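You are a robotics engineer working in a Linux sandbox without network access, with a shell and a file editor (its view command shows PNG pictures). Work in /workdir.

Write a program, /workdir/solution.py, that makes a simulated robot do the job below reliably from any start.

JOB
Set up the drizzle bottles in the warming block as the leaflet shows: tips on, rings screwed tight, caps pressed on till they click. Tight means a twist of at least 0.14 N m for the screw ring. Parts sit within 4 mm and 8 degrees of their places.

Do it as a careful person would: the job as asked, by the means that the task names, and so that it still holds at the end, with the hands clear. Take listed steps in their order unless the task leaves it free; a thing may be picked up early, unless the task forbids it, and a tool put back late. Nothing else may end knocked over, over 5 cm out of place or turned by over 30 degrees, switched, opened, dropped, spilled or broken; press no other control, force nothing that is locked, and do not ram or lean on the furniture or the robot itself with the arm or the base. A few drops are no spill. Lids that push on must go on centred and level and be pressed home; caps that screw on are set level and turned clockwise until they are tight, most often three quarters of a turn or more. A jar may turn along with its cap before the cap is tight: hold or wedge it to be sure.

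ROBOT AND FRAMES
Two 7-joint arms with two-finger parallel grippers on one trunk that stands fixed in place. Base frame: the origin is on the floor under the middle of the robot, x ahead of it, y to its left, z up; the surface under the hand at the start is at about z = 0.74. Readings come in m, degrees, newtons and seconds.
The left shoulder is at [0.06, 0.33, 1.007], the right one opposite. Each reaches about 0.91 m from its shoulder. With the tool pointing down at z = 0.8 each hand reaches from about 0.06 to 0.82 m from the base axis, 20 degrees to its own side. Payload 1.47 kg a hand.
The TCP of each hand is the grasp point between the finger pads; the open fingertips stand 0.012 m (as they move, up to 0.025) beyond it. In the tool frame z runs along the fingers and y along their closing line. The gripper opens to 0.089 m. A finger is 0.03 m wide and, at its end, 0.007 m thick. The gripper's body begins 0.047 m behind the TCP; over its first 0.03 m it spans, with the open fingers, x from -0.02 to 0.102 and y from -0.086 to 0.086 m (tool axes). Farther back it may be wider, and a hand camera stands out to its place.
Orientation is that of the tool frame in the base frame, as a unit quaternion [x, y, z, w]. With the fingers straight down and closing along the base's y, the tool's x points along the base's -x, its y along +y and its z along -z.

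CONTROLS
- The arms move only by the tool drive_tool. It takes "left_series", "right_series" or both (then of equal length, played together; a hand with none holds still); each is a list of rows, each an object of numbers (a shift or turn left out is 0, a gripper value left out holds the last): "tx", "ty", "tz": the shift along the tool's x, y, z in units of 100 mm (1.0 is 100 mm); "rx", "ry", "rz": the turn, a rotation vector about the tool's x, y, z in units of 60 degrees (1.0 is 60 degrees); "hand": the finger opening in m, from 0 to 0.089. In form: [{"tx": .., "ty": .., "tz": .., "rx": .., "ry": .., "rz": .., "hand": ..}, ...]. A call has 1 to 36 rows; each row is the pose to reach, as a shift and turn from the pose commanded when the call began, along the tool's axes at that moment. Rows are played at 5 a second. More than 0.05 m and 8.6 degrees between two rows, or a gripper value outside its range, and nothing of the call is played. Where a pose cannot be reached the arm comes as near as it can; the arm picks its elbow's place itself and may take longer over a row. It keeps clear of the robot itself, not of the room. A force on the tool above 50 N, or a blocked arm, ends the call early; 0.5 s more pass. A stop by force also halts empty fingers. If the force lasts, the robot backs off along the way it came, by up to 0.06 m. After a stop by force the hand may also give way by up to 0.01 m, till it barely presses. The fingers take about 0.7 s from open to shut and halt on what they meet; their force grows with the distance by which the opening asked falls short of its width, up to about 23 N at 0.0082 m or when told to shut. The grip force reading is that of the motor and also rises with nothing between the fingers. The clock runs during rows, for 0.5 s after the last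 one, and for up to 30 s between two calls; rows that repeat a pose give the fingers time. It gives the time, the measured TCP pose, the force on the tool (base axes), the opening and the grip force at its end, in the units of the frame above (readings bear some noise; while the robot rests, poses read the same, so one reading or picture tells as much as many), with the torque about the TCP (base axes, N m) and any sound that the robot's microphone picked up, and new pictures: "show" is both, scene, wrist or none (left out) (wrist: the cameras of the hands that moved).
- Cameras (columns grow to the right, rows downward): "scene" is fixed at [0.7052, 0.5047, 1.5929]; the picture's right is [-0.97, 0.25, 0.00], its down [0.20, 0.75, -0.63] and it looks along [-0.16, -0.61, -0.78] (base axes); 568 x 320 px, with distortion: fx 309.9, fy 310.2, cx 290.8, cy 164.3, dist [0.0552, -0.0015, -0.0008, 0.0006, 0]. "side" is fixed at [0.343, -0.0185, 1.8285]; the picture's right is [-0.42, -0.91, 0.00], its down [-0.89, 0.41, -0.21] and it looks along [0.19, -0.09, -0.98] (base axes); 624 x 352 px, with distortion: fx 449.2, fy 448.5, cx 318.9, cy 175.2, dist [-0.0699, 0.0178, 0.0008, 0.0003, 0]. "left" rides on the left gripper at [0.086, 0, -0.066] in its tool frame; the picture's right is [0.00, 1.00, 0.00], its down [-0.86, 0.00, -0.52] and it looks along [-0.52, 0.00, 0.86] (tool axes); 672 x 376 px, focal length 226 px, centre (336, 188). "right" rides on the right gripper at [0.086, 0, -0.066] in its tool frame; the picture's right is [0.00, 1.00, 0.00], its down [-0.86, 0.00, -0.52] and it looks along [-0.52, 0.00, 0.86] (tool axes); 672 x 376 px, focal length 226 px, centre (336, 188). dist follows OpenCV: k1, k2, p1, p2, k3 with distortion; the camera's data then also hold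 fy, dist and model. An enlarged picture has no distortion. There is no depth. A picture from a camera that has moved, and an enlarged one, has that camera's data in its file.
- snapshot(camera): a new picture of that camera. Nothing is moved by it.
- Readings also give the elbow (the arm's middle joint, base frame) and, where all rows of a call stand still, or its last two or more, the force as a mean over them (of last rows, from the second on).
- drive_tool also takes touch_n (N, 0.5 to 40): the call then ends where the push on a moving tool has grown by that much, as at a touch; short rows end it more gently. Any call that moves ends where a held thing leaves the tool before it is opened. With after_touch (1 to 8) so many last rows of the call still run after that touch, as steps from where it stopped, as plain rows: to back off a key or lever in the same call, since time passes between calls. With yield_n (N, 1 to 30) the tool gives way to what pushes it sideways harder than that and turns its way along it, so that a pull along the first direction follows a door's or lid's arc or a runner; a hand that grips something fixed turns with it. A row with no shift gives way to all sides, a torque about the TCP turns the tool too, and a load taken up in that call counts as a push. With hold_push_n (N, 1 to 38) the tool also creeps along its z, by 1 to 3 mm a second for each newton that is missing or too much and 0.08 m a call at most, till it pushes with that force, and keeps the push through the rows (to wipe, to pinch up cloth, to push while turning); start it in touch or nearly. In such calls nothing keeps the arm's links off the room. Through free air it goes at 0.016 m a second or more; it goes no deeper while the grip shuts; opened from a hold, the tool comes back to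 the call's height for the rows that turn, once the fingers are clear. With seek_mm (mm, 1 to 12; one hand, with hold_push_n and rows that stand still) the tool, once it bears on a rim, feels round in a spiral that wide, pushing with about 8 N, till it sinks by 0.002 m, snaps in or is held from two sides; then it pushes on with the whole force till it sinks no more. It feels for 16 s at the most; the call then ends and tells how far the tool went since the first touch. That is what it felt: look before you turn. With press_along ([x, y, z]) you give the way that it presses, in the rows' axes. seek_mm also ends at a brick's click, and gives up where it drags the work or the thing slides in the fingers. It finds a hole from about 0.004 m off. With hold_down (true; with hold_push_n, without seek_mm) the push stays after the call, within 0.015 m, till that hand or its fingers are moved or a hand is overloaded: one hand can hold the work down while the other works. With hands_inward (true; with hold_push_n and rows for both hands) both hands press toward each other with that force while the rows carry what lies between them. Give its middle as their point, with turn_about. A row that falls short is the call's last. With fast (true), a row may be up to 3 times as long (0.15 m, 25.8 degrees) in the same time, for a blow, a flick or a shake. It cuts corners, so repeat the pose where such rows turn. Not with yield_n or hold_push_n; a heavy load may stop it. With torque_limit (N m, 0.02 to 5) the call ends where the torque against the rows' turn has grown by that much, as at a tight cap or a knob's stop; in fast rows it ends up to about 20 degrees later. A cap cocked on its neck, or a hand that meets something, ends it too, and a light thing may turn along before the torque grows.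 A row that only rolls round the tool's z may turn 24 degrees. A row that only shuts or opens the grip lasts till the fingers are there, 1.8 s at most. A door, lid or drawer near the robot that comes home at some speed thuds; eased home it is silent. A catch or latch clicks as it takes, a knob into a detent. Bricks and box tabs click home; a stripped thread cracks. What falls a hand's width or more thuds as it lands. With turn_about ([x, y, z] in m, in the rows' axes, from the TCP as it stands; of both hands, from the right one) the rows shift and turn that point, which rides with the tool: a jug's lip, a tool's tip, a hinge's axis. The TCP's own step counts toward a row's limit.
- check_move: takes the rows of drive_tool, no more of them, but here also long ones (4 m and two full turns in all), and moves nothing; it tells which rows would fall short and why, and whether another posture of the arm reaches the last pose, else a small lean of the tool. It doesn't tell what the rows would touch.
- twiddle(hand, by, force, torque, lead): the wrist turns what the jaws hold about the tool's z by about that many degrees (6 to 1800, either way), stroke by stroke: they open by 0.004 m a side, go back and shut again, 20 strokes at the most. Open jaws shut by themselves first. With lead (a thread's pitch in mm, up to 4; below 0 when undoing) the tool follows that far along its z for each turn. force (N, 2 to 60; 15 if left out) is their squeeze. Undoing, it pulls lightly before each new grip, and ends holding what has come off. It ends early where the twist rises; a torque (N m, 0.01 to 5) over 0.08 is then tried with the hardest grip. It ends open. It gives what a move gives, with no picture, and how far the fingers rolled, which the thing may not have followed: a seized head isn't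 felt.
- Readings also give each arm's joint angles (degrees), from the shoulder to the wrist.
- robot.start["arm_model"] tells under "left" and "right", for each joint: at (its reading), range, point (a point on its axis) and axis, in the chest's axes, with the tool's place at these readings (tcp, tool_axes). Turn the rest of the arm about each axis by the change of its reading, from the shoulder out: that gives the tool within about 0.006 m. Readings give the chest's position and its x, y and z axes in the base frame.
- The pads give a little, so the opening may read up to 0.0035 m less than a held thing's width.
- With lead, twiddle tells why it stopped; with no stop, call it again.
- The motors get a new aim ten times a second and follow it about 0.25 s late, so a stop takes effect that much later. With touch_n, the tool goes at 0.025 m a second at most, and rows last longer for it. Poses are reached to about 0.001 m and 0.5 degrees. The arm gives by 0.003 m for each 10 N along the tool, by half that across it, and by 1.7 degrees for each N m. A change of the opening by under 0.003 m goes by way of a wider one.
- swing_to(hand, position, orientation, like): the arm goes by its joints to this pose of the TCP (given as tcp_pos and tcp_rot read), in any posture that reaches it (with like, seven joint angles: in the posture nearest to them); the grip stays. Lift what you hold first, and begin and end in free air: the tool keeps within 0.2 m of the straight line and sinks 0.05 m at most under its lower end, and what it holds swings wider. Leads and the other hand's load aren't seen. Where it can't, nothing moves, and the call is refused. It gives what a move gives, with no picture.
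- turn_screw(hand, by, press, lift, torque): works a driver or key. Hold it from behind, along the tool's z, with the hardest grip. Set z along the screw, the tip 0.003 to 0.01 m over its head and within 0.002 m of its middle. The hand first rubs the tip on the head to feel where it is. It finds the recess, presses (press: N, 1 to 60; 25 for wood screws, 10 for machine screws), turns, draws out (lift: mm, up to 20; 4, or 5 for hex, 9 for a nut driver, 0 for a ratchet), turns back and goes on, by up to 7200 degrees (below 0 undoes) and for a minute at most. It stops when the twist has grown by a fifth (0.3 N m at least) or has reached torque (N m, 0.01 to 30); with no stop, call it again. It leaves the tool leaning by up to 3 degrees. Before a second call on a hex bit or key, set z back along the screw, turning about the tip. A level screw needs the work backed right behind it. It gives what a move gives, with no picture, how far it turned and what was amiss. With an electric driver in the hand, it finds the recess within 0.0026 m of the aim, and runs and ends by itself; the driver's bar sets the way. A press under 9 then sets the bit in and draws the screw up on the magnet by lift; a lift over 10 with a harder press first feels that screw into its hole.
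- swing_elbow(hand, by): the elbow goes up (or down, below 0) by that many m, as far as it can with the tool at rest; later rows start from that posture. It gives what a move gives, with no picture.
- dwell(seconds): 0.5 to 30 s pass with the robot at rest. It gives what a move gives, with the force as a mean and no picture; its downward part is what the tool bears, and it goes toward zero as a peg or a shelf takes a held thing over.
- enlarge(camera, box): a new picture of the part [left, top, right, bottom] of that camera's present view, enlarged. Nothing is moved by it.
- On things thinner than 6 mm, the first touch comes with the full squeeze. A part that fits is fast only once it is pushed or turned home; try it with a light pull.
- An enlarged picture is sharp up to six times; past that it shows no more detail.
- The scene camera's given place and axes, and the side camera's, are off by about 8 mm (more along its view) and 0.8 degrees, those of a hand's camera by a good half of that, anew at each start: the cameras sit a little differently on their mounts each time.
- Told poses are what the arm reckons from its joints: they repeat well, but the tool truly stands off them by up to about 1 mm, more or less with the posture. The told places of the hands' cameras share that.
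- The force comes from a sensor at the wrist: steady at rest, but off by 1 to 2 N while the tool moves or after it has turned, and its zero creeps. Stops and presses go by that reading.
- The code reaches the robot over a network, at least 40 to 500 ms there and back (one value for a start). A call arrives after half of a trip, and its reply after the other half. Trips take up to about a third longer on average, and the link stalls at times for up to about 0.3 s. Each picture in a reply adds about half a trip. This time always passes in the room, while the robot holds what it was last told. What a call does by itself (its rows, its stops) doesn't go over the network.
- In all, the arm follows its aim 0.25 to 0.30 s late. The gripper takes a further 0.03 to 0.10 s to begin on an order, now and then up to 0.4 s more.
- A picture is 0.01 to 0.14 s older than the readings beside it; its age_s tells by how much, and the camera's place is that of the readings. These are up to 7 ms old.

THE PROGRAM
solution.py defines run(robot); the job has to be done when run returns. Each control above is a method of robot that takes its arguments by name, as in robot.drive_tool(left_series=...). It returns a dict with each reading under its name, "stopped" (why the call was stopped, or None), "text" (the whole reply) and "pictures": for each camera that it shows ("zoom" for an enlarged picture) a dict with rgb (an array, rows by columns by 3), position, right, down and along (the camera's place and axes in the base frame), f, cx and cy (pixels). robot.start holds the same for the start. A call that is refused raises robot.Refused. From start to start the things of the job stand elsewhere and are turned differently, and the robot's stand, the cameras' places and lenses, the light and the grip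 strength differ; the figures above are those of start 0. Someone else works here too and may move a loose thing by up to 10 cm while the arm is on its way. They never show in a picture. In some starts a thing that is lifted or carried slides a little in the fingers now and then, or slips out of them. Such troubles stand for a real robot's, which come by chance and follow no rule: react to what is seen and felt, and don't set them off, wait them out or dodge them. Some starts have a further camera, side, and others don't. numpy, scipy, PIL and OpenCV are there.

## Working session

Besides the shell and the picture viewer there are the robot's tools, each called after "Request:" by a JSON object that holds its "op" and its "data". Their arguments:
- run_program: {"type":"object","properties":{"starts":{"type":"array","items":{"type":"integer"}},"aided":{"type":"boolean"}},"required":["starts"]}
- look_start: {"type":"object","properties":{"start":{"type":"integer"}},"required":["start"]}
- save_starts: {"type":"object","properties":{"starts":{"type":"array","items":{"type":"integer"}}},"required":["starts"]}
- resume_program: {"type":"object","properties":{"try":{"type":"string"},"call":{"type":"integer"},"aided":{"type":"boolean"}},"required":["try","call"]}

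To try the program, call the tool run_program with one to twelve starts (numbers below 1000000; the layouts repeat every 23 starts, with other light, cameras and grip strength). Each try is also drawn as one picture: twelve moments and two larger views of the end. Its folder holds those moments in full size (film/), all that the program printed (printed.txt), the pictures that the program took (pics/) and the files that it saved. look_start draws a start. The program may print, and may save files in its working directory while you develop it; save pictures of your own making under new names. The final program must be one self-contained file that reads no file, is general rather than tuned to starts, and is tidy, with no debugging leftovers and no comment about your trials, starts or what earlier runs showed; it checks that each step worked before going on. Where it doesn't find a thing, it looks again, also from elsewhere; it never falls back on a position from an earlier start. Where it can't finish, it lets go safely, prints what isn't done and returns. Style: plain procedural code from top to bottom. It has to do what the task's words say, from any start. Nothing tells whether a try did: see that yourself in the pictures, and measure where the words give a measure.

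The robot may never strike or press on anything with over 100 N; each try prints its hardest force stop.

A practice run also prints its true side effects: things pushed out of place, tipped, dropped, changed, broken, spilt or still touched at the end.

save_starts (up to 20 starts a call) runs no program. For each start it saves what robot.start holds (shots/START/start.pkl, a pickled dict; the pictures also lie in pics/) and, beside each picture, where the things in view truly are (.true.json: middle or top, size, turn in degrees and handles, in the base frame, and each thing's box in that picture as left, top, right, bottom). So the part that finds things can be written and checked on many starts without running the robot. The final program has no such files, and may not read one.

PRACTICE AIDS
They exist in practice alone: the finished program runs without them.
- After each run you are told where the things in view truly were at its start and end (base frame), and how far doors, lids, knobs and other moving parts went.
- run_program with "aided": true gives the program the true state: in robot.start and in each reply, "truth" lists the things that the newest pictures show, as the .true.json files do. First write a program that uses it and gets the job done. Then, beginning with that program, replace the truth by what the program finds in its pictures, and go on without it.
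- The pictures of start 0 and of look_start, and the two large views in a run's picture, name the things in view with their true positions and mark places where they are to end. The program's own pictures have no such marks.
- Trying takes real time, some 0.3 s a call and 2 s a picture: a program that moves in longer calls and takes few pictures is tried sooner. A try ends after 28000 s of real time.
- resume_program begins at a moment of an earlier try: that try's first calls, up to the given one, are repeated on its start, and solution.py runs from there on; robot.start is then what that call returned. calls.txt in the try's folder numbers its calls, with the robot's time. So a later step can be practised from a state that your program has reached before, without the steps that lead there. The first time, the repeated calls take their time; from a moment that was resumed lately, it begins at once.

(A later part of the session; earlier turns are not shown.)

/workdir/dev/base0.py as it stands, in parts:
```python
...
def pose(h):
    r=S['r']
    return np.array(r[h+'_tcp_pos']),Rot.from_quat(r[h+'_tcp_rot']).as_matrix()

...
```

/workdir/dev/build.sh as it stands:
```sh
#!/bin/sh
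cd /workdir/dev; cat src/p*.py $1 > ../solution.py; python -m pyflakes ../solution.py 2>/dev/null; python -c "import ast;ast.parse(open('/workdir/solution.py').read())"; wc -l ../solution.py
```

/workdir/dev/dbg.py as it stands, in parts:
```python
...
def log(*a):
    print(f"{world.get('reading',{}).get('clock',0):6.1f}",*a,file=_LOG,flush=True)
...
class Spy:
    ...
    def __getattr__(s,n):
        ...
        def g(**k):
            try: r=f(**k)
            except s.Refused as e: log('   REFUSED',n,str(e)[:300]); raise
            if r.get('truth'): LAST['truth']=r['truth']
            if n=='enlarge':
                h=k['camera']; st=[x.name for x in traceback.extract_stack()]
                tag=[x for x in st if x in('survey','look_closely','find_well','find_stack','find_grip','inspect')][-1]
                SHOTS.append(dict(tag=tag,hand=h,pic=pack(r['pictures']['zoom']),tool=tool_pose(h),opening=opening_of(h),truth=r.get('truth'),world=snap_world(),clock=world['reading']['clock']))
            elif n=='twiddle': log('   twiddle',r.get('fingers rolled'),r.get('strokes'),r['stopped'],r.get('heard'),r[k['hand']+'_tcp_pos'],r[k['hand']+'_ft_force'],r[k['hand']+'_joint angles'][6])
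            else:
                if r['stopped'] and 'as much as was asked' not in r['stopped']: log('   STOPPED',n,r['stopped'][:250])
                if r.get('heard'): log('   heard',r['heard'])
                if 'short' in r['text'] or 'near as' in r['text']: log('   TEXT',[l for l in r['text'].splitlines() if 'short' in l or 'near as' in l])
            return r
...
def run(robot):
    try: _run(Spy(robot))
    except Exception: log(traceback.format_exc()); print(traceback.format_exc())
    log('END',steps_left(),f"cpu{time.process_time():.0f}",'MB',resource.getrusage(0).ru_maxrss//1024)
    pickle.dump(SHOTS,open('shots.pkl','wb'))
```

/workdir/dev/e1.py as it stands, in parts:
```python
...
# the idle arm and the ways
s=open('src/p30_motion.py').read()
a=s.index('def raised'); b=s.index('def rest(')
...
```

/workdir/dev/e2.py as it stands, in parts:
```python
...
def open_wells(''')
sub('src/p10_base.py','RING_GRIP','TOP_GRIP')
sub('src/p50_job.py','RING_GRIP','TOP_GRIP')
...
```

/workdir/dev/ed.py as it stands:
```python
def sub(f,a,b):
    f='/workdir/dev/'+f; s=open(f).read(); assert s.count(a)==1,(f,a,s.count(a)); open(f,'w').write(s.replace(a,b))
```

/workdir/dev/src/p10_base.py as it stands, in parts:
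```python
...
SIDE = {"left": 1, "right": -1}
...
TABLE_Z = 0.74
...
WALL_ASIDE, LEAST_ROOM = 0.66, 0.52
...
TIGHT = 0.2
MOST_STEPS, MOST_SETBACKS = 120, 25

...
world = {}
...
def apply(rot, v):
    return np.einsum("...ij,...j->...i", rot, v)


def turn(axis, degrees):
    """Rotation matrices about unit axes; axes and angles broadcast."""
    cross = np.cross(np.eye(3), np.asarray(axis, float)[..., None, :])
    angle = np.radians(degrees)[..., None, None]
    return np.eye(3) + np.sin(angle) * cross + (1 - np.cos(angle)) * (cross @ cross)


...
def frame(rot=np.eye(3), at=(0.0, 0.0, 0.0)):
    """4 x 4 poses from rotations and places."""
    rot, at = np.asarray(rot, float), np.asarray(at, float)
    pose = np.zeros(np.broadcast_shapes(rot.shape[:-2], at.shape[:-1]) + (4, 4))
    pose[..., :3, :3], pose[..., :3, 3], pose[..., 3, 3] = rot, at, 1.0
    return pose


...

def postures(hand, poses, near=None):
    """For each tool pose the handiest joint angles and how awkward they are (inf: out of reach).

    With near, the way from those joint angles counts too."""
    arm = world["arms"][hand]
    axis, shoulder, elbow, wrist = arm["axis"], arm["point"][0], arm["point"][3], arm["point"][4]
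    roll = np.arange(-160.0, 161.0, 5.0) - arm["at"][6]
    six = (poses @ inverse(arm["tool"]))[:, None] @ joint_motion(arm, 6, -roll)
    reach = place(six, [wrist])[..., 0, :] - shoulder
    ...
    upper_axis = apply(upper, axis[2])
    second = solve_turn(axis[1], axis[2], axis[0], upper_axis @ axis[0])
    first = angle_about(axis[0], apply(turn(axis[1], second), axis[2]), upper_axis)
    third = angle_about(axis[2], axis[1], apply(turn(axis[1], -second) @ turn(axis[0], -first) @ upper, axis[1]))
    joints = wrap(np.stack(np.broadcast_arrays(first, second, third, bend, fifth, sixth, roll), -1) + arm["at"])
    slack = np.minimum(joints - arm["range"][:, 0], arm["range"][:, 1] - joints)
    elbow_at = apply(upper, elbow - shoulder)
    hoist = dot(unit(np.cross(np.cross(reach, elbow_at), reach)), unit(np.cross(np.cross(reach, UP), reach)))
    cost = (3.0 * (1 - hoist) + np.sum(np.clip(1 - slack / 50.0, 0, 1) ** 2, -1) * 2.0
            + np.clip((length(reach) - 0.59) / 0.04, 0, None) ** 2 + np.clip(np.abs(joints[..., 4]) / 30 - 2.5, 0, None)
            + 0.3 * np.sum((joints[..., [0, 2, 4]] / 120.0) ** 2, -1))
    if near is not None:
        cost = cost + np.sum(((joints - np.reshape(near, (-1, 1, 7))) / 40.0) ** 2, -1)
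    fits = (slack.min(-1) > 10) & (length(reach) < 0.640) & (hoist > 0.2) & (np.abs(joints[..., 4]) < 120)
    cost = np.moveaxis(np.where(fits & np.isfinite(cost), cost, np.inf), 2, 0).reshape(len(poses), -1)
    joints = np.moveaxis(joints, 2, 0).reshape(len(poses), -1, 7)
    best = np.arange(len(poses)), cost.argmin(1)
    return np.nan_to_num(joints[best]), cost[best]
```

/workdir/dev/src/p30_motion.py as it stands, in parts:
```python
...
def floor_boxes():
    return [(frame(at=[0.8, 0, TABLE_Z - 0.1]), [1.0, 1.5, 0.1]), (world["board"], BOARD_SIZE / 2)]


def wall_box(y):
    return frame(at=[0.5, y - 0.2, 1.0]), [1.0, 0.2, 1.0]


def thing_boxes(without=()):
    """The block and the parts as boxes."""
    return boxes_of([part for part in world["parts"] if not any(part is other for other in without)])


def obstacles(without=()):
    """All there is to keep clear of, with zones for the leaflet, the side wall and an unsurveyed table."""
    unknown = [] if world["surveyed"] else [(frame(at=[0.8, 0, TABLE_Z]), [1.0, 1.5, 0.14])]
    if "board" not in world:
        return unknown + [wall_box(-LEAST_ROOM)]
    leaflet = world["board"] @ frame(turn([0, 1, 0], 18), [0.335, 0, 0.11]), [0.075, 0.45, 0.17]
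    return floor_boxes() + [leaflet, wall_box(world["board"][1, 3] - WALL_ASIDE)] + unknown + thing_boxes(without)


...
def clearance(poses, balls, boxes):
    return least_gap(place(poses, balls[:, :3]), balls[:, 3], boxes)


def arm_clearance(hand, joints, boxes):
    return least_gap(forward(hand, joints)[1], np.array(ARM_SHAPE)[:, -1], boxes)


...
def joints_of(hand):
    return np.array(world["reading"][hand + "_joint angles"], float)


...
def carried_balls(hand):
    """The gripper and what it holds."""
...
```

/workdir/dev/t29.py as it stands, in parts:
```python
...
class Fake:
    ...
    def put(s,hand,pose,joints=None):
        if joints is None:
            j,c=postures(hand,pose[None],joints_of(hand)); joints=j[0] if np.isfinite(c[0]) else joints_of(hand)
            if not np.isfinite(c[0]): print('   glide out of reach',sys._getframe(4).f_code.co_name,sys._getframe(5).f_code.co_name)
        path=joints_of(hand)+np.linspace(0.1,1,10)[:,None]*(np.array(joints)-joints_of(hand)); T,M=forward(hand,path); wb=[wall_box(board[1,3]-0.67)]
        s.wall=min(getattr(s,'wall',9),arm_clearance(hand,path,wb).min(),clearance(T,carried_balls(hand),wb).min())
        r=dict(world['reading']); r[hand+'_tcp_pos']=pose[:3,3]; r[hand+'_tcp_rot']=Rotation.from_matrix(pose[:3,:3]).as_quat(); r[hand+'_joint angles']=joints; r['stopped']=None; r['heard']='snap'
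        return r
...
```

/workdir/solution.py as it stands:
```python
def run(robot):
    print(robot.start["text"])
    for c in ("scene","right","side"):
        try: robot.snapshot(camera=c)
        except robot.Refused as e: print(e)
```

```bash
cd /workdir/dev; export OMP_NUM_THREADS=1 OPENBLAS_NUM_THREADS=1; python - <<'E'
from ed import sub
sub('t29.py',"        s.wall=min(getattr","""        g=arm_clearance(hand,path,wb).min(),clearance(T,carried_balls(hand),wb).min()
        if min(g)<0.03: print('   near wall',np.round(g,3).tolist(),[sys._getframe(k).f_code.co_name for k in (3,4,5)],np.round(joints_of(hand)),np.round(joints),pose[:3,3])
        s.wall=min(getattr""")
sub('src/p10_base.py','MOST_STEPS, MOST_SETBACKS = 120, 25','MOST_STEPS, MOST_SETBACKS = 120, 25')
E
(timeout 560 python t29.py 0 1 2 16 > a.txt 2>&1 &); timeout 560 python t29.py 0 14 8 10 > b.txt 2>&1; sleep 5; cat a.txt b.txt | uniq -c | head -60
```

```text
      1 == 1
      1    near wall [0.0, 0.208] ['travel', 'look_from', 'survey'] [  4. -19.  14. 117.  -8.  67.  20.] [ 24. -46.  -0. 139.  -7.  71.  25.] [ 0.36 -0.23  1.09]
      1    near wall [0.009, 0.219] ['travel', 'look_from', 'survey'] [ 24. -46.  -0. 139.  -7.  71.  25.] [ 16. -26.  24. 122.  -9.  71.  42.] [ 0.38 -0.09  1.11]
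      1 All three bottles are set up.
      1    wall 0.0 [ 0  0 35 15  4] 22 s
      1 == 2
      1    near wall [0.026, 0.27] ['travel', 'look_from', 'find_block'] [  66.  -30.  -36.  120.  -17.   85. -146.] [ 34. -19.  -2. 113. -16.  79. -84.] [ 0.44 -0.17  1.13]
      1 All three bottles are set up.
      1    wall 0.026 [ 0  0 37 15  4] 28 s
      1 == 16
      1    near wall [0.019, 0.259] ['travel', 'look_from', 'find_block'] [  70.  -47.  -38.  124.  -26.   96. -141.] [ 36. -30.  -3. 116. -22.  86. -81.] [ 0.4  -0.22  1.17]
      1 All three bottles are set up.
      1    wall 0.019 [ 0  0 39 15  3] 19 s
      1 == 21
      1 All three bottles are set up.
      1    wall 0.063 [ 0  0 45 13  2] 27 s
      1 == 14
      1    near wall [0.017, 0.249] ['travel', 'look_from', 'find_block'] [  54.  -21.  -29.  125.  -10.   73. -150.] [ 26. -13.   3. 117. -11.  71. -87.] [ 0.46 -0.15  1.06]
      1    near wall [0.0, 0.208] ['travel', 'look_from', 'survey'] [  4. -19.  14. 117.  -8.  67.  20.] [ 24. -46.  -0. 139.  -7.  71.  25.] [ 0.36 -0.23  1.09]
      1    near wall [0.008, 0.219] ['travel', 'look_from', 'survey'] [ 24. -46.  -0. 139.  -7.  71.  25.] [ 16. -26.  24. 122.  -9.  71.  42.] [ 0.38 -0.09  1.11]
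      1 All three bottles are set up.
      1    wall 0.0 [ 0  0 41 12  3] 27 s
      1 == 8
      1 Setback: no cap is at hand
      1    near wall [0.02, 0.256] ['travel', 'look_from', 'survey'] [ 29. -24. -10. 118.  -5.  70.  20.] [ 30. -55.  -1. 143.  -9.  77.  30.] [ 0.31 -0.23  1.09]
      1    near wall [0.026, 0.267] ['travel', 'look_from', 'survey'] [ 30. -55.  -1. 143.  -9.  77.  30.] [ 32. -32.  14. 126. -10.  75.  48.] [ 0.34 -0.1   1.12]
     25 Setback: no cap is at hand
      1 Not done (wells count from the right): cap at well 2
      1    wall 0.02 [  0   0 340  15   2] 33 s
      1 == 10
      1 All three bottles are set up.
      1    wall 0.039 [ 0  0 42 13  1] 19 s
```

```bash
cd /workdir/dev; export OMP_NUM_THREADS=1 OPENBLAS_NUM_THREADS=1; python - <<'E'
from ed import sub
sub('src/p10_base.py','''    cost = (3.0 * (1 - hoist) + np.sum(np.clip(1 - slack / 50.0, 0, 1) ** 2, -1) * 2.0
''','''    off_wall = (shoulder + elbow_at + 0.095 * SIDE[hand] * apply(upper, axis[3]))[..., 1] - 0.052 - wall_y()
    cost = (3.0 * (1 - hoist) + np.sum(np.clip(1 - slack / 50.0, 0, 1) ** 2, -1) * 2.0 + np.clip(2 - off_wall / 0.03, 0, None) ** 2
''')
sub('src/p10_base.py','''def postures(''','''def wall_y():
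    return world["board"][1, 3] - WALL_ASIDE if "board" in world else -LEAST_ROOM


def postures(''')
sub('src/p30_motion.py','''def wall_box(y):
    return frame(at=[0.5, y - 0.2, 1.0]), [1.0, 0.2, 1.0]


''','')
sub('src/p30_motion.py','''    unknown = [] if world["surveyed"] else [(frame(at=[0.8, 0, TABLE_Z]), [1.0, 1.5, 0.14])]
    if "board" not in world:
        return unknown + [wall_box(-LEAST_ROOM)]
    leaflet = world["board"] @ frame(turn([0, 1, 0], 18), [0.335, 0, 0.11]), [0.075, 0.45, 0.17]
    return floor_boxes() + [leaflet, wall_box(world["board"][1, 3] - WALL_ASIDE)] + unknown + thing_boxes(without)
''','''    boxes = [(frame(at=[0.5, wall_y() - 0.2, 1.0]), [1.0, 0.2, 1.0])]
    if not world["surveyed"]:
        boxes.append((frame(at=[0.8, 0, TABLE_Z]), [1.0, 1.5, 0.14]))
    if "board" in world:
        boxes.append((world["board"] @ frame(turn([0, 1, 0], 18), [0.335, 0, 0.11]), [0.075, 0.45, 0.17]))
        boxes += floor_boxes() + thing_boxes(without)
    return boxes
''')
sub('t29.py',"wb=[wall_box(board[1,3]-0.67)]","wb=[(frame(at=[0.5, board[1,3]-0.87, 1.0]), [1.0, 0.2, 1.0])]")
sub('dbg.py',"""                if 'short' in r['text']""","""                odd=[l for l in r['text'].splitlines() if not l.startswith(('clock','left_','right_','chest','stop','heard','truth','fingers rolled','strokes'))]
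                if odd: log('   ODD',n,[l[:200] for l in odd])
                if 0 and 'short' in r['text']""")
sub('dbg.py',"""            if n=='enlarge':""","""            if 'leant' in r['text']: log('   LEANT',n,[l for l in r['text'].splitlines() if 'leant' in l])
            if n=='enlarge':""")
sub('dbg.py',"""log(traceback.format_exc()); print(traceback.format_exc())""","""log(traceback.format_exc()); print('CRASH',traceback.format_exc()[-200:])""")
E
(timeout 560 python t29.py 0 1 2 16 > c.txt 2>&1 &); timeout 560 python t29.py 0 14 18 10 > b.txt 2>&1; sleep 5; cat c.txt b.txt | uniq -c | head -60; grep -h "leant" ../runs/*/log.txt ../runs/*/printed.txt | head
```

```text
      1 == 1
      1 All three bottles are set up.
      1    wall 0.035 [ 0  0 35 15  4] 22 s
      1 == 2
      1    near wall [0.026, 0.27] ['travel', 'look_from', 'find_block'] [  66.  -30.  -36.  120.  -17.   85. -146.] [ 34. -19.  -2. 113. -16.  79. -84.] [ 0.44 -0.17  1.13]
      1 All three bottles are set up.
      1    wall 0.026 [ 0  0 37 15  4] 25 s
      1 == 16
      1    near wall [0.019, 0.259] ['travel', 'look_from', 'find_block'] [  70.  -47.  -38.  124.  -26.   96. -141.] [ 36. -30.  -3. 116. -22.  86. -81.] [ 0.4  -0.22  1.17]
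      1 All three bottles are set up.
      1    wall 0.019 [ 0  0 39 15  3] 18 s
      1 == 14
      1    near wall [0.017, 0.249] ['travel', 'look_from', 'find_block'] [  54.  -21.  -29.  125.  -10.   73. -150.] [ 26. -13.   3. 117. -11.  71. -87.] [ 0.46 -0.15  1.06]
      1 All three bottles are set up.
      1    wall 0.017 [ 0  0 41 12  3] 29 s
      1 == 18
      1 All three bottles are set up.
      1    wall 0.091 [ 0  0 42 15  3] 23 s
      1 == 10
      1 All three bottles are set up.
      1    wall 0.06 [ 0  0 42 13  1] 19 s
the right forearm leant on something, up to 22 N
```

```bash
cd /workdir/dev; ./build.sh dbg.py
```

```text
1885 ../solution.py
```

Request:
{"op": "run_program", "data": {"starts": [1,17], "aided": true}}

```text
start 1: the program ran to its end; ended at 1150 s after 486 calls; force stops 0; side effects: none; picture: runs/014_start1/film.png
truly, at the start (base frame, m): drizzle bottle middle [0.495, 0.068, 0.8], turned -124.0 degrees; piping tip middle [0.623, -0.087, 0.772], turned -39.0 degrees; drizzle bottle middle [0.712, 0.49, 0.812], turned 29.0 degrees; piping tip middle [0.683, -0.076, 0.772], turned -73.0 degrees; drizzle bottle middle [0.715, 0.242, 0.812], turned -57.0 degrees; piping tip middle [0.729, -0.051, 0.772], turned -148.0 degrees; screw ring middle [0.743, 0.154, 0.762], turned 2.0 degrees; tip cap middle [0.514, -0.191, 0.749], turned 109.0 degrees; screw ring middle [0.731, 0.005, 0.762], turned -179.0 degrees; tip cap middle [0.66, -0.173, 0.761], turned -78.0 degrees; screw ring middle [0.567, -0.253, 0.757], turned 12.0 degrees; tip cap middle [0.779, -0.067, 0.761], turned -119.0 degrees; warming block middle [0.615, 0.13, 0.78], turned -90.0 degrees; drizzle set parts board middle [0.675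, 0.13, 0.746], turned -90.0 degrees
truly, at the end (base frame, m): drizzle bottle middle [0.615, 0.206, 0.826], turned 91.0 degrees; piping tip middle [0.615, 0.205, 0.899], turned -9.0 degrees; drizzle bottle middle [0.615, 0.13, 0.826], turned 179.0 degrees; piping tip middle [0.615, 0.055, 0.899], turned -73.0 degrees; drizzle bottle middle [0.614, 0.054, 0.826], turned 180.0 degrees; piping tip middle [0.616, 0.13, 0.899], turned -180.0 degrees; screw ring middle [0.615, 0.13, 0.874], turned 0.0 degrees; tip cap middle [0.615, 0.205, 0.92], turned -161.0 degrees; screw ring middle [0.615, 0.206, 0.874], turned -118.0 degrees; tip cap middle [0.616, 0.13, 0.92], turned -53.0 degrees; screw ring middle [0.614, 0.054, 0.874], turned -45.0 degrees; tip cap middle [0.615, 0.055, 0.92], turned -107.0 degrees
All three bottles are set up.

start 17: the program ran to its end; ended at 1248 s after 526 calls; force stops 0; side effects: none; picture: runs/014_start17/film.png
truly, at the start (base frame, m): drizzle bottle middle [0.375, 0.236, 0.762], turned -52.0 degrees; piping tip middle [0.724, -0.398, 0.772], turned -23.0 degrees; drizzle bottle middle [0.442, -0.026, 0.8], turned -63.0 degrees; piping tip middle [0.69, -0.113, 0.772], turned -176.0 degrees; drizzle bottle middle [0.605, 0.256, 0.812], turned 18.0 degrees; piping tip middle [0.717, -0.255, 0.772], turned 96.0 degrees; screw ring middle [0.666, 0.005, 0.762], turned -7.0 degrees; tip cap middle [0.636, -0.232, 0.761], turned -156.0 degrees; screw ring middle [0.614, -0.401, 0.762], turned 107.0 degrees; tip cap middle [0.466, -0.393, 0.749], turned 150.0 degrees; screw ring middle [0.43, -0.158, 0.75], turned 82.0 degrees; tip cap middle [0.443, -0.253, 0.749], turned 117.0 degrees; warming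 block middle [0.565, -0.07, 0.78], turned -90.0 degrees; drizzle set parts board middle [0.625, -0.07, 0.746], turned -90.0 degrees
truly, at the end (base frame, m): drizzle bottle middle [0.565, 0.006, 0.826], turned -179.0 degrees; piping tip middle [0.565, -0.145, 0.899], turned 123.0 degrees; drizzle bottle middle [0.565, -0.07, 0.826], turned -89.0 degrees; piping tip middle [0.565, -0.071, 0.899], turned 20.0 degrees; drizzle bottle middle [0.565, -0.145, 0.826], turned -180.0 degrees; piping tip middle [0.565, 0.006, 0.899], turned -110.0 degrees; screw ring middle [0.565, -0.07, 0.874], turned -112.0 degrees; tip cap middle [0.565, -0.145, 0.92], turned -7.0 degrees; screw ring middle [0.565, -0.145, 0.874], turned -58.0 degrees; tip cap middle [0.565, 0.006, 0.92], turned -179.0 degrees; screw ring middle [0.565, 0.006, 0.874], turned -111.0 degrees; tip cap middle [0.565, -0.071, 0.92], turned 42.0 degrees; truffle middle [0.5, 0.633, 0.748], turned 36.0 degrees; chocolate heart middle [0.477, 0.713, 0.74], turned -90.0 degrees
Setback: a bottle wasn't grasped
Setback: the seat for a bottle doesn't look as it should
All three bottles are set up.
```

```bash
cd /workdir; cut -c1-220 runs/014_start17/log.txt | head -120
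```

```text
   5.5    ODD drive_tool ["right joints allow a turn about the tool's z of: [350.0, -80.0]"]
  46.6    ODD drive_tool ["left joints allow a turn about the tool's z of: [250.0, -240.0]"]
  82.7 survey ['pink', 'white', 'dark'] block [565.4 -69.7 808.4] cpu54
  82.7     bottle pink 0.55 [605. 256. 812.] t0 err[0.2 0.3 0.5] tilt 0/0
  82.7     bottle white 0.55 [443. -26. 801.] t0 err[0.9 0.2 0.6] tilt 0/0
  82.7     bottle dark 0.47 [376. 236. 761.] t90 err[ 0.6  0.2 -0.7] tilt 90/90
  82.7     ring  0.62 [ 616. -400.  761.] t0 err[ 1.7  0.8 -1.3] tilt 0/0
  82.7     ring  0.59 [ 432. -158.  748.] t0 err[ 1.6  0.1 -1.5] tilt 0/0
  82.7     ring  0.59 [668.   6. 765.] t0 err[1.6 0.7 2.7] tilt 0/0
  82.7     cap  0.82 [ 638. -232.  760.] t0 err[ 1.8  0.4 -0.7] tilt 0/0
  82.7     cap  0.71 [ 445. -252.  748.] t0 err[ 2.1  0.5 -0.6] tilt 0/0
  82.7     cap  0.52 [ 468. -392.  748.] t0 err[ 1.8  0.5 -1.3] tilt 0/0
  82.7     tip  0.62 [ 726. -397.  771.] t0 err[ 1.7  0.7 -1.1] tilt 0/0
  82.7     tip  0.54 [ 691. -112.  772.] t0 err[1.  1.1 0.3] tilt 0/0
  82.7     tip  0.53 [ 719. -254.  771.] t0 err[ 1.6  0.7 -0.9] tilt 0/0
  82.7 TAKE bottle dark [376. 236. 761.] t90 left w2 c17.4 pick30 b60
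  82.7    ODD drive_tool ["left joints allow a turn about the tool's z of: [230.0, -160.0]"]
 122.8    ODD drive_tool ["left joints allow a turn about the tool's z of: [80.0, -80.0]"]
 124.0    ODD drive_tool ["left joints allow a turn about the tool's z of: [270.0, -60.0]"]
 125.9    close #18 0.60 moved[-0.  -0.4  0.7] dark err[ 0.6 -0.2 -0.1] tilt 90/90
 125.9    ODD drive_tool ["left joints allow a turn about the tool's z of: [130.0, -60.0]"]
 128.8    plan left w2 c15.7 pick30 b60
 128.8    ODD drive_tool ["left hand out of reach, approached as far as the arm can: row 3 (row 3: the arm would meet the robot's body; short by 0.007 m and 0.0 degrees)", "left joints allow a turn about the tool's z of:
 131.5    feel short 37.1 F[0.1, -0.1, 0.2] open 0.0621 
 131.5    ODD drive_tool ["left joints allow a turn about the tool's z of: [0.0, -30.0]"]
 132.6    ODD drive_tool ["left joints allow a turn about the tool's z of: [200.0, -80.0]"]
 134.4 SETBACK a bottle wasn't grasped
 136.2 TAKE bottle pink [605. 256. 812.] t0 left w0 c0.9 pick10 b10
 136.2    ODD drive_tool ["left joints allow a turn about the tool's z of: [200.0, -80.0]"]
 154.1    ODD drive_tool ["left joints allow a turn about the tool's z of: [200.0, -150.0]"]
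 155.5    ODD drive_tool ["left joints allow a turn about the tool's z of: [240.0, -140.0]"]
 157.5    close #20 0.63 moved[-0.1  0.2 -0.3] pink err[0.1 0.4 0.2] tilt 0/0
 157.5    ODD drive_tool ["left joints allow a turn about the tool's z of: [230.0, -160.0]"]
 160.5    plan left w0 c-0.6 pick10 b-10
 160.5    ODD drive_tool ["left joints allow a turn about the tool's z of: [230.0, -180.0]"]
 164.1    ODD drive_tool ["left joints allow a turn about the tool's z of: [230.0, -180.0]"]
 166.2    ODD drive_tool ["left joints allow a turn about the tool's z of: [230.0, -180.0]"]
 168.1    ODD drive_tool ["left joints allow a turn about the tool's z of: [230.0, -160.0]"]
 169.6    held [('left', 0.044)]
 169.6 SEAT bottle left 0 c0.3
 174.8    ODD drive_tool ["left joints allow a turn about the tool's z of: [50.0, -320.0]"]
 176.2    ODD drive_tool ["left joints allow a turn about the tool's z of: [50.0, -340.0]"]
 178.7    seat #22 True moved[-0.2 -0.1 -0.1] 0.89 [565.2 -69.7 808.3]
 178.7    grip #24 0.43 moved[ 1.1 -0.  -0.8] turned0.6 prior err[ 0.3 -0.3  0.3] tilt 0/0 fit err[ 1.4 -0.3 -0.5] tilt 1/0
 178.7    ODD drive_tool ["left joints allow a turn about the tool's z of: [50.0, -330.0]"]
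 181.5    ODD drive_tool ["left joints allow a turn about the tool's z of: [50.0, -330.0]"]
 183.6    ODD drive_tool ["left joints allow a turn about the tool's z of: [50.0, -330.0]"]
 184.5    ODD drive_tool ["left joints allow a turn about the tool's z of: [60.0, -330.0]"]
 190.5    feel short 5.6 F[-0.1, -0.3, -0.5] open 0.044 touch
 190.5    ODD drive_tool ["left joints allow a turn about the tool's z of: [60.0, -330.0]"]
 191.9    ODD drive_tool ["left joints allow a turn about the tool's z of: [50.0, -330.0]"]
 193.6    ODD drive_tool ["left joints allow a turn about the tool's z of: [60.0, -330.0]"]
 195.0    ODD drive_tool ["left joints allow a turn about the tool's z of: [50.0, -330.0]"]
 197.0    inspect #25 0.41 -0.4 moved[ 0.4 -0.6] err[ 1.  -0.1 -0. ] tilt 1/0
 197.0 TAKE bottle white [443. -26. 801.] t0 right w1 c0.2 pick0 b0
 205.1    ODD drive_tool ["right joints allow a turn about the tool's z of: [290.0, -270.0]"]
 210.8    ODD drive_tool ["right joints allow a turn about the tool's z of: [250.0, -100.0]"]
 212.3    ODD drive_tool ["right joints allow a turn about the tool's z of: [260.0, -100.0]"]
 214.4    close #27 0.53 moved[ 0.6 -0.6 -1.8] white err[ 1.4 -0.4 -1.2] tilt 0/0
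 214.4    ODD drive_tool ["right joints allow a turn about the tool's z of: [250.0, -100.0]"]
 217.0    plan right w1 c-1.2 pick0 b0
 217.0    ODD drive_tool ["right joints allow a turn about the tool's z of: [260.0, -130.0]"]
 220.6    ODD drive_tool ["right joints allow a turn about the tool's z of: [260.0, -140.0]"]
 222.7    ODD drive_tool ["right joints allow a turn about the tool's z of: [260.0, -140.0]"]
 224.2    ODD drive_tool ["right joints allow a turn about the tool's z of: [250.0, -100.0]"]
 225.8    held [('right', 0.044)]
 225.8 SEAT bottle right 1 c0.1
 229.4    ODD drive_tool ["right joints allow a turn about the tool's z of: [230.0, -120.0]"]
 231.9    ODD drive_tool ["right joints allow a turn about the tool's z of: [250.0, -120.0]"]
 234.3    seat #29 True moved[ 0.8  0.3 -0.3] 0.81 [566.  -69.4 808. ]
 234.3    grip #31 0.44 moved[-0.6  0.8 -1.1] turned0.3 prior err[ 1.7 -1.5 -0.5] tilt 0/0 fit err[ 1.1 -0.6 -1.6] tilt 0/0
 234.3    ODD drive_tool ["right joints allow a turn about the tool's z of: [270.0, -120.0]"]
 236.8    ODD drive_tool ["right joints allow a turn about the tool's z of: [270.0, -140.0]"]
 238.9    ODD drive_tool ["right joints allow a turn about the tool's z of: [270.0, -140.0]"]
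 239.9    ODD drive_tool ["right joints allow a turn about the tool's z of: [270.0, -140.0]"]
 242.3    feel short 41.0 F[0.0, 0.1, -1.8] open 0.044 touch
 242.3    ODD drive_tool ["right joints allow a turn about the tool's z of: [270.0, -140.0]"]
 247.3    feel short 3.7 F[-1.8, -0.1, -0.1] open 0.044 touch
 247.3    ODD drive_tool ["right joints allow a turn about the tool's z of: [270.0, -140.0]"]
 248.8    ODD drive_tool ["right joints allow a turn about the tool's z of: [270.0, -120.0]"]
 250.5    ODD drive_tool ["right joints allow a turn about the tool's z of: [240.0, -120.0]"]
 251.8    ODD drive_tool ["right joints allow a turn about the tool's z of: [250.0, -120.0]"]
 253.9    inspect #32 0.39 -0.9 moved[ 1.  -0.3] err[ 1.  -0.3 -0.8] tilt 1/0
 253.9 TAKE bottle dark [376. 236. 762.] t90 right w2 c5.8 pick20 b70
 253.9    ODD drive_tool ["right joints allow a turn about the tool's z of: [250.0, -120.0]"]
 261.5    ODD drive_tool ["right joints allow a turn about the tool's z of: [310.0, -90.0]"]
 263.6    ODD drive_tool ["right joints allow a turn about the tool's z of: [290.0, -90.0]"]
 265.6    close #34 0.65 moved[ 0.8 -0.4 -1.6] dark err[ 1.4 -0.6 -1.7] tilt 90/90
 265.6    ODD drive_tool ["right joints allow a turn about the tool's z of: [300.0, -90.0]"]
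 268.6    plan right w2 c4.3 pick20 b70
 268.6    ODD drive_tool ["right joints allow a turn about the tool's z of: [310.0, -100.0]"]
 272.2    ODD drive_tool ["right joints allow a turn about the tool's z of: [310.0, -100.0]"]
 274.2    ODD drive_tool ["right joints allow a turn about the tool's z of: [310.0, -100.0]"]
 275.7    ODD drive_tool ["right joints allow a turn about the tool's z of: [310.0, -90.0]"]
 277.2    held [('right', 0.044)]
 277.2 SEAT bottle right 2 c1.8
 281.8    ODD drive_tool ["right joints allow a turn about the tool's z of: [210.0, -150.0]"]
 283.2    ODD drive_tool ["right joints allow a turn about the tool's z of: [210.0, -160.0]"]
 286.0    seat #36 False moved[0. 0. 0.] 0.32 [566.  -69.4 808. ]
 286.0 SETBACK the seat for a bottle doesn't look as it should
 288.1 LAY bottle None
 294.5    ODD drive_tool ["right joints allow a turn about the tool's z of: [340.0, -230.0]"]
 296.6    ODD drive_tool ["right joints allow a turn about the tool's z of: [340.0, -230.0]"]
 298.7    feel short 5.2 F[0.1, 0.0, 0.1] open 0.044 touch
 298.7    ODD drive_tool ["right joints allow a turn about the tool's z of: [340.0, -230.0]"]
 300.0    ODD drive_tool ["right joints allow a turn about the tool's z of: [350.0, -210.0]"]
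 301.5 REVIEW 2
 301.5 TAKE bottle dark [380. 200. 799.] t0 right w2 c0.3 pick0 b0
 301.5    ODD drive_tool ["right joints allow a turn about the tool's z of: [350.0, -210.0]"]
 310.1    ODD drive_tool ["right joints allow a turn about the tool's z of: [120.0, -260.0]"]
 311.5    ODD drive_tool ["right joints allow a turn about the tool's z of: [150.0, -260.0]"]
 314.4    close #38 0.57 moved[ 0.2 -1.9 -0.4] dark err[ 0.4 -0.6 -1.2] tilt 0/0
 314.4    ODD drive_tool ["right joints allow a turn about the tool's z of: [130.0, -260.0]"]
 316.9    plan right w2 c-1.2 pick0 b0
 316.9    ODD drive_tool ["right joints allow a turn about the tool's z of: [140.0, -260.0]"]
 320.6    ODD drive_tool ["right joints allow a turn about the tool's z of: [140.0, -260.0]"]
 322.6    ODD drive_tool ["right joints allow a turn about the tool's z of: [140.0, -260.0]"]
 324.1    ODD drive_tool ["right joints allow a turn about the tool's z of: [130.0, -260.0]"]
 325.7    held [('right', 0.044)]
 325.7 SEAT bottle right 2 c0.1
```

```bash
cd /workdir; sed -i "s/'truth','fingers rolled','strokes'))/'truth','fingers rolled','strokes','left joints allow','right joints allow'))/" dev/dbg.py; cat > dev/show.sh <<'E'
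#!/bin/sh
grep -v 'ODD drive_tool \["[a-z]* joints allow' /workdir/runs/$1/log.txt | cut -c1-${2:-170}
E
chmod +x dev/show.sh; dev/show.sh 014_start17 | awk '$1>325'
```

```text
 325.7    held [('right', 0.044)]
 325.7 SEAT bottle right 2 c0.1
 333.7    seat #40 True moved[ 0.4 -0.2 -0.8] 0.81 [566.4 -69.6 807.3]
 333.7    grip #42 0.49 moved[ 1.8 -2.2  0.1] turned0.2 prior err[-0.8  0.7 -1.2] tilt 0/0 fit err[ 0.9 -1.5 -1.1] tilt 0/0
 343.5    feel short 24.7 F[-0.2, -0.9, -2.0] open 0.044 touch
 347.0    feel short 5.6 F[0.2, -2.7, -0.2] open 0.044 touch
 353.6    inspect #43 0.58 -0.4 moved[0.1 0.1] err[ 0.5 -0.8 -1.2] tilt 1/0
 353.6 TAKE tip  [ 726. -397.  771.] t0 right w0 c0.7 pick0 b0
 366.4    close #45 0.61 moved[ 0.  -0.3 -0.3]  err[ 1.8  0.4 -1.4] tilt 0/0
 369.4    plan right w0 c-0.7 pick0 b0
 377.8    held [('right', 0.0208)]
 377.8 SEAT tip right 0 c0.0
 384.8    seat #47 True moved[-1.5 -0.2 -0.2] 0.50 err[ 0.7 -0.3 -1. ] tilt 0/0
 384.8    grip #49 0.67 moved[ 1.1 -0.7 -0.5] turned0.5 prior err[-0.7  0.2 -1.4] tilt 0/0 fit err[ 0.4 -0.5 -1.9] tilt 0/0
 392.8    feel short 5.0 F[-0.2, -0.1, 0.4] open 0.0208 touch
 399.3    inspect #50 0.58 -0.3 moved[ 0.4 -0.2] err[ 1.6 -0.4 -1.3] tilt 0/0
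 399.3 TAKE tip  [ 691. -112.  772.] t0 right w1 c0.2 pick0 b0
 408.1    close #52 0.58 moved[ 0.5 -0.8 -1.3]  err[ 1.5  0.3 -1. ] tilt 0/0
 410.9    plan right w1 c-0.9 pick0 b0
 419.6    held [('right', 0.0205)]
 419.6 SEAT tip right 1 c0.1
 430.4    seat #54 True moved[ 0.4 -0.1 -0.2] 0.46 err[ 1.2  0.1 -0.9] tilt 1/0
 430.4    grip #56 0.67 moved[ 2.1 -2.  -0.2] turned0.2 prior err[-0.6  1.2 -2. ] tilt 0/0 fit err[ 1.5 -0.8 -2.2] tilt 0/0
 438.6    feel short 5.4 F[-0.1, 0.2, 0.3] open 0.0205 touch
 445.3    inspect #57 0.57 0.1 moved[-0.2  0.5] err[ 0.5 -0.3 -0.9] tilt 0/0
 445.3 TAKE tip  [ 719. -254.  771.] t0 right w2 c0.6 pick0 b0
 459.4    close #59 0.62 moved[-0.2 -0.1 -0.3]  err[ 1.4  0.5 -1.3] tilt 0/0
 462.2    plan right w2 c-0.8 pick0 b0
 470.8    held [('right', 0.0208)]
 470.8 SEAT tip right 2 c0.1
 478.7    seat #61 True moved[-0.2  0.5  0.1] 0.42 err[ 0.6  0.1 -0.7] tilt 0/0
 478.7    grip #63 0.65 moved[ 2.  -0.6 -0.4] turned1.3 prior err[-1.8  0.7 -1.2] tilt 0/2 fit err[ 0.2  0.  -1.6] tilt 2/2
 486.8    feel short 4.6 F[-0.2, -0.2, 0.7] open 0.0208 touch
 493.3    inspect #64 0.53 -1.1 moved[-0.4  0. ] err[ 0.5  0.1 -1.8] tilt 0/0
 493.3 TAKE ring  [ 616. -400.  761.] t0 right w0 c0.2 pick0 b0
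 505.1    close #66 0.75 moved[-0.  -0.8  0.4]  err[ 1.6  0.  -0.9] tilt 0/0
 508.7    plan right w0 c-1.4 pick0 b0
 517.9    held [('right', 0.0359)]
 517.9 SEAT ring right 0 c0.1
 524.6    seat #68 True moved[-0.1 -0.1 -0.2] 0.48 err[ 1.5 -0.4 -1.1] tilt 0/0
 524.6    grip #70 0.69 moved[1.2 0.4 1.2] turned0.8 prior err[-0.1  0.2 -1.6] tilt 0/1 fit err[ 1.1  0.5 -0.4] tilt 1/1
 534.3    feel short 6.9 F[-0.4, -0.2, 0.2] open 0.0359 touch
 540.9    inspect #71 0.49 0.5 moved[-1.   0.8] err[ 1.5  0.3 -0.6] tilt 1/0
 540.9 TIGHTEN 0
 550.5    inspect #73 0.50 0.2 moved[ 0.1 -0.1] err[ 1.5  0.2 -1. ] tilt 0/0
 559.7    twiddle 800.0 5 None None [0.5652, -0.1456, 0.899] [-0.1, -0.3, -0.2] 156.6
 610.5    twiddle 800.0 6 None None [0.5642, -0.1456, 0.8957] [0.3, 0.1, 0.1] 60.1
 671.1    twiddle 11.0 2 the twist at the wrist rose to the torque asked for None [0.5651, -0.1464, 0.8957] [0.3, -0.2, 0.0] 81.3
 689.9    inspect #75 0.38 0.1 moved[0.2 1. ] err[ 0.8  0.2 -1. ] tilt 0/0
 689.9 TAKE ring  [ 432. -158.  748.] t0 left w2 c0.3 pick0 b0
 710.2    close #77 0.75 moved[-1.3  0.1  1.8]  err[0.3 0.2 0.3] tilt 0/0
 713.9    plan left w2 c-1.3 pick0 b0
 722.5    held [('left', 0.0356)]
 722.5 SEAT ring left 2 c0.1
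 729.7    seat #79 True moved[-0.6  0.1  0.9] 0.50 err[-0.1  0.2  0.2] tilt 0/0
 729.7    grip #81 0.71 moved[-0.  -0.1 -0.5] turned0.6 prior err[ 0.4 -0.2 -0.1] tilt 0/0 fit err[ 0.4 -0.3 -0.6] tilt 0/0
 739.6    feel short 6.1 F[0.1, -0.6, 0.5] open 0.0356 touch
 747.0    inspect #82 0.46 0.4 moved[-1.2 -0.5] err[-0.2 -0.3  0.6] tilt 1/0
 747.0 TIGHTEN 2
 761.7    inspect #84 0.48 -1.4 moved[0.8 0.3] err[ 0.6 -0.  -1.2] tilt 0/0
 770.4    twiddle 800.0 6 None None [0.5652, 0.0069, 0.9] [0.2, 0.1, 0.1] 14.4
 830.0    twiddle 800.0 6 None None [0.5637, 0.008, 0.899] [-0.1, -0.2, -0.1] 90.0
 882.8    twiddle 17.0 2 the twist at the wrist rose to the torque asked for None [0.5641, 0.0082, 0.8991] [-0.1, -0.4, -0.1] 109.1
 901.3    inspect #86 0.40 -0.6 moved[ 0.3 -1.4] err[ 1.  -0.4 -0.4] tilt 1/0
 901.3 TAKE ring  [668.   6. 765.] t0 left w1 c1.5 pick0 b0
 918.6    close #88 0.68 moved[-1.6 -0.1 -3.4]  err[-0.   0.6 -0.7] tilt 0/0
 921.8    plan left w1 c0.2 pick0 b0
 930.7    held [('left', 0.0356)]
 930.7 SEAT ring left 1 c0.3
 937.9    seat #90 True moved[-0.7 -0.1  1. ] 0.39 err[-0.2 -0.1  0.1] tilt 1/0
 937.9    grip #92 0.65 moved[ 0.7 -0.1  0.7] turned0.3 prior err[-0.2  0.7 -0.9] tilt 0/0 fit err[ 0.5  0.7 -0.1] tilt 0/0
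 947.7    feel short 5.9 F[-0.3, 0.1, 0.7] open 0.0356 touch
 954.2    inspect #93 0.44 0.1 moved[-0.3  0.5] err[0.5 0.1 0.2] tilt 0/0
 954.2 TIGHTEN 1
 971.5    inspect #95 0.53 -0.7 moved[ 0.9 -0.3] err[ 1.3 -0.2 -0.7] tilt 0/0
 980.5    twiddle 800.0 5 None None [0.5654, -0.0697, 0.9011] [-0.4, -0.1, 0.1] 143.2
1023.6    twiddle 800.0 6 None None [0.5653, -0.07, 0.8962] [-0.1, 0.2, 0.1] 46.5
1083.7    twiddle 11.0 2 the twist at the wrist rose to the torque asked for None [0.5654, -0.0698, 0.8962] [-0.1, 0.1, 0.2] 64.2
1105.2    inspect #97 0.33 -1.2 moved[ 0.3 -1.1] err[ 1.7 -0.3 -1.1] tilt 1/0
1105.2 TAKE cap  [ 638. -232.  760.] t0 right w0 c0.5 pick0 b0
1116.3    close #99 0.87 moved[ 0.1 -0.3  0.3]  err[ 1.9  0.2 -0.3] tilt 0/0
1119.1    plan right w0 c-1.2 pick0 b0
1127.7    held [('right', 0.014)]
1127.7 SEAT cap right 0 c0.0
1136.3    seat #101 True moved[ 0.1 -0.5  0.2] 0.48 err[ 0.7 -0.3 -0.9] tilt 1/0
1136.3    grip #103 0.76 moved[ 2.1 -1.5 -0.9] turned0.2 prior err[-1.4  1.2 -0. ] tilt 0/0 fit err[ 0.7 -0.3 -0.9] tilt 0/0
1141.8    heard snap
1144.3    feel short 5.9 F[-0.1, -0.2, 0.8] open 0.014 touch
1150.9    inspect #104 0.78 0.4 moved[0.5 0.6] err[ 0.9  0.2 -0.5] tilt 0/0
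1150.9 TAKE cap  [ 445. -252.  748.] t0 right w1 c1.9 pick10 b-10
1161.4    close #106 0.81 moved[-1.  -0.5 -1. ]  err[ 1.1  0.  -1.5] tilt 0/0
1164.3    plan right w1 c0.8 pick10 b-10
1173.0    held [('right', 0.014)]
1173.0 SEAT cap right 1 c0.0
1180.8    seat #108 True moved[-0.   0.2 -1.2] 0.51 err[ 1.6 -0.1 -1.1] tilt 0/0
1180.8    grip #110 0.68 moved[1.4 0.8 0. ] turned0.2 prior err[ 0.1 -1.1 -1.8] tilt 0/0 fit err[ 1.5 -0.3 -1.7] tilt 0/0
1186.5    heard snap
1188.9    feel short 5.6 F[0.1, 0.0, 0.7] open 0.014 touch
1195.5    inspect #111 0.74 -0.5 moved[-0.2  0.2] err[ 1.4  0.9 -1.7] tilt 0/0
1195.5 TAKE cap  [ 468. -392.  748.] t0 right w2 c2.0 pick0 b0
1206.4    close #113 0.68 moved[-0.2 -0.6 -0.2]  err[ 1.6 -0.1 -1.5] tilt 0/0
1208.9    plan right w2 c0.4 pick0 b0
1218.0    held [('right', 0.014)]
1218.0 SEAT cap right 2 c0.1
1227.7    seat #115 True moved[-0.2 -0.  -1.2] 0.40 err[ 0.8 -0.3 -1. ] tilt 1/0
1227.7    grip #117 0.78 moved[-0.2 -1.   0.7] turned0.5 prior err[ 0.9  0.6 -1.8] tilt 0/0 fit err[ 0.8 -0.4 -1.1] tilt 0/0
1233.2    heard snap
1235.6    feel short 6.2 F[-0.2, -0.2, 0.7] open 0.014 touch
1242.2    inspect #118 0.70 -0.5 moved[-0.1  0.1] err[ 0.9  0.2 -1.6] tilt 0/0
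1247.6 END [] cpu107 MB 342
```

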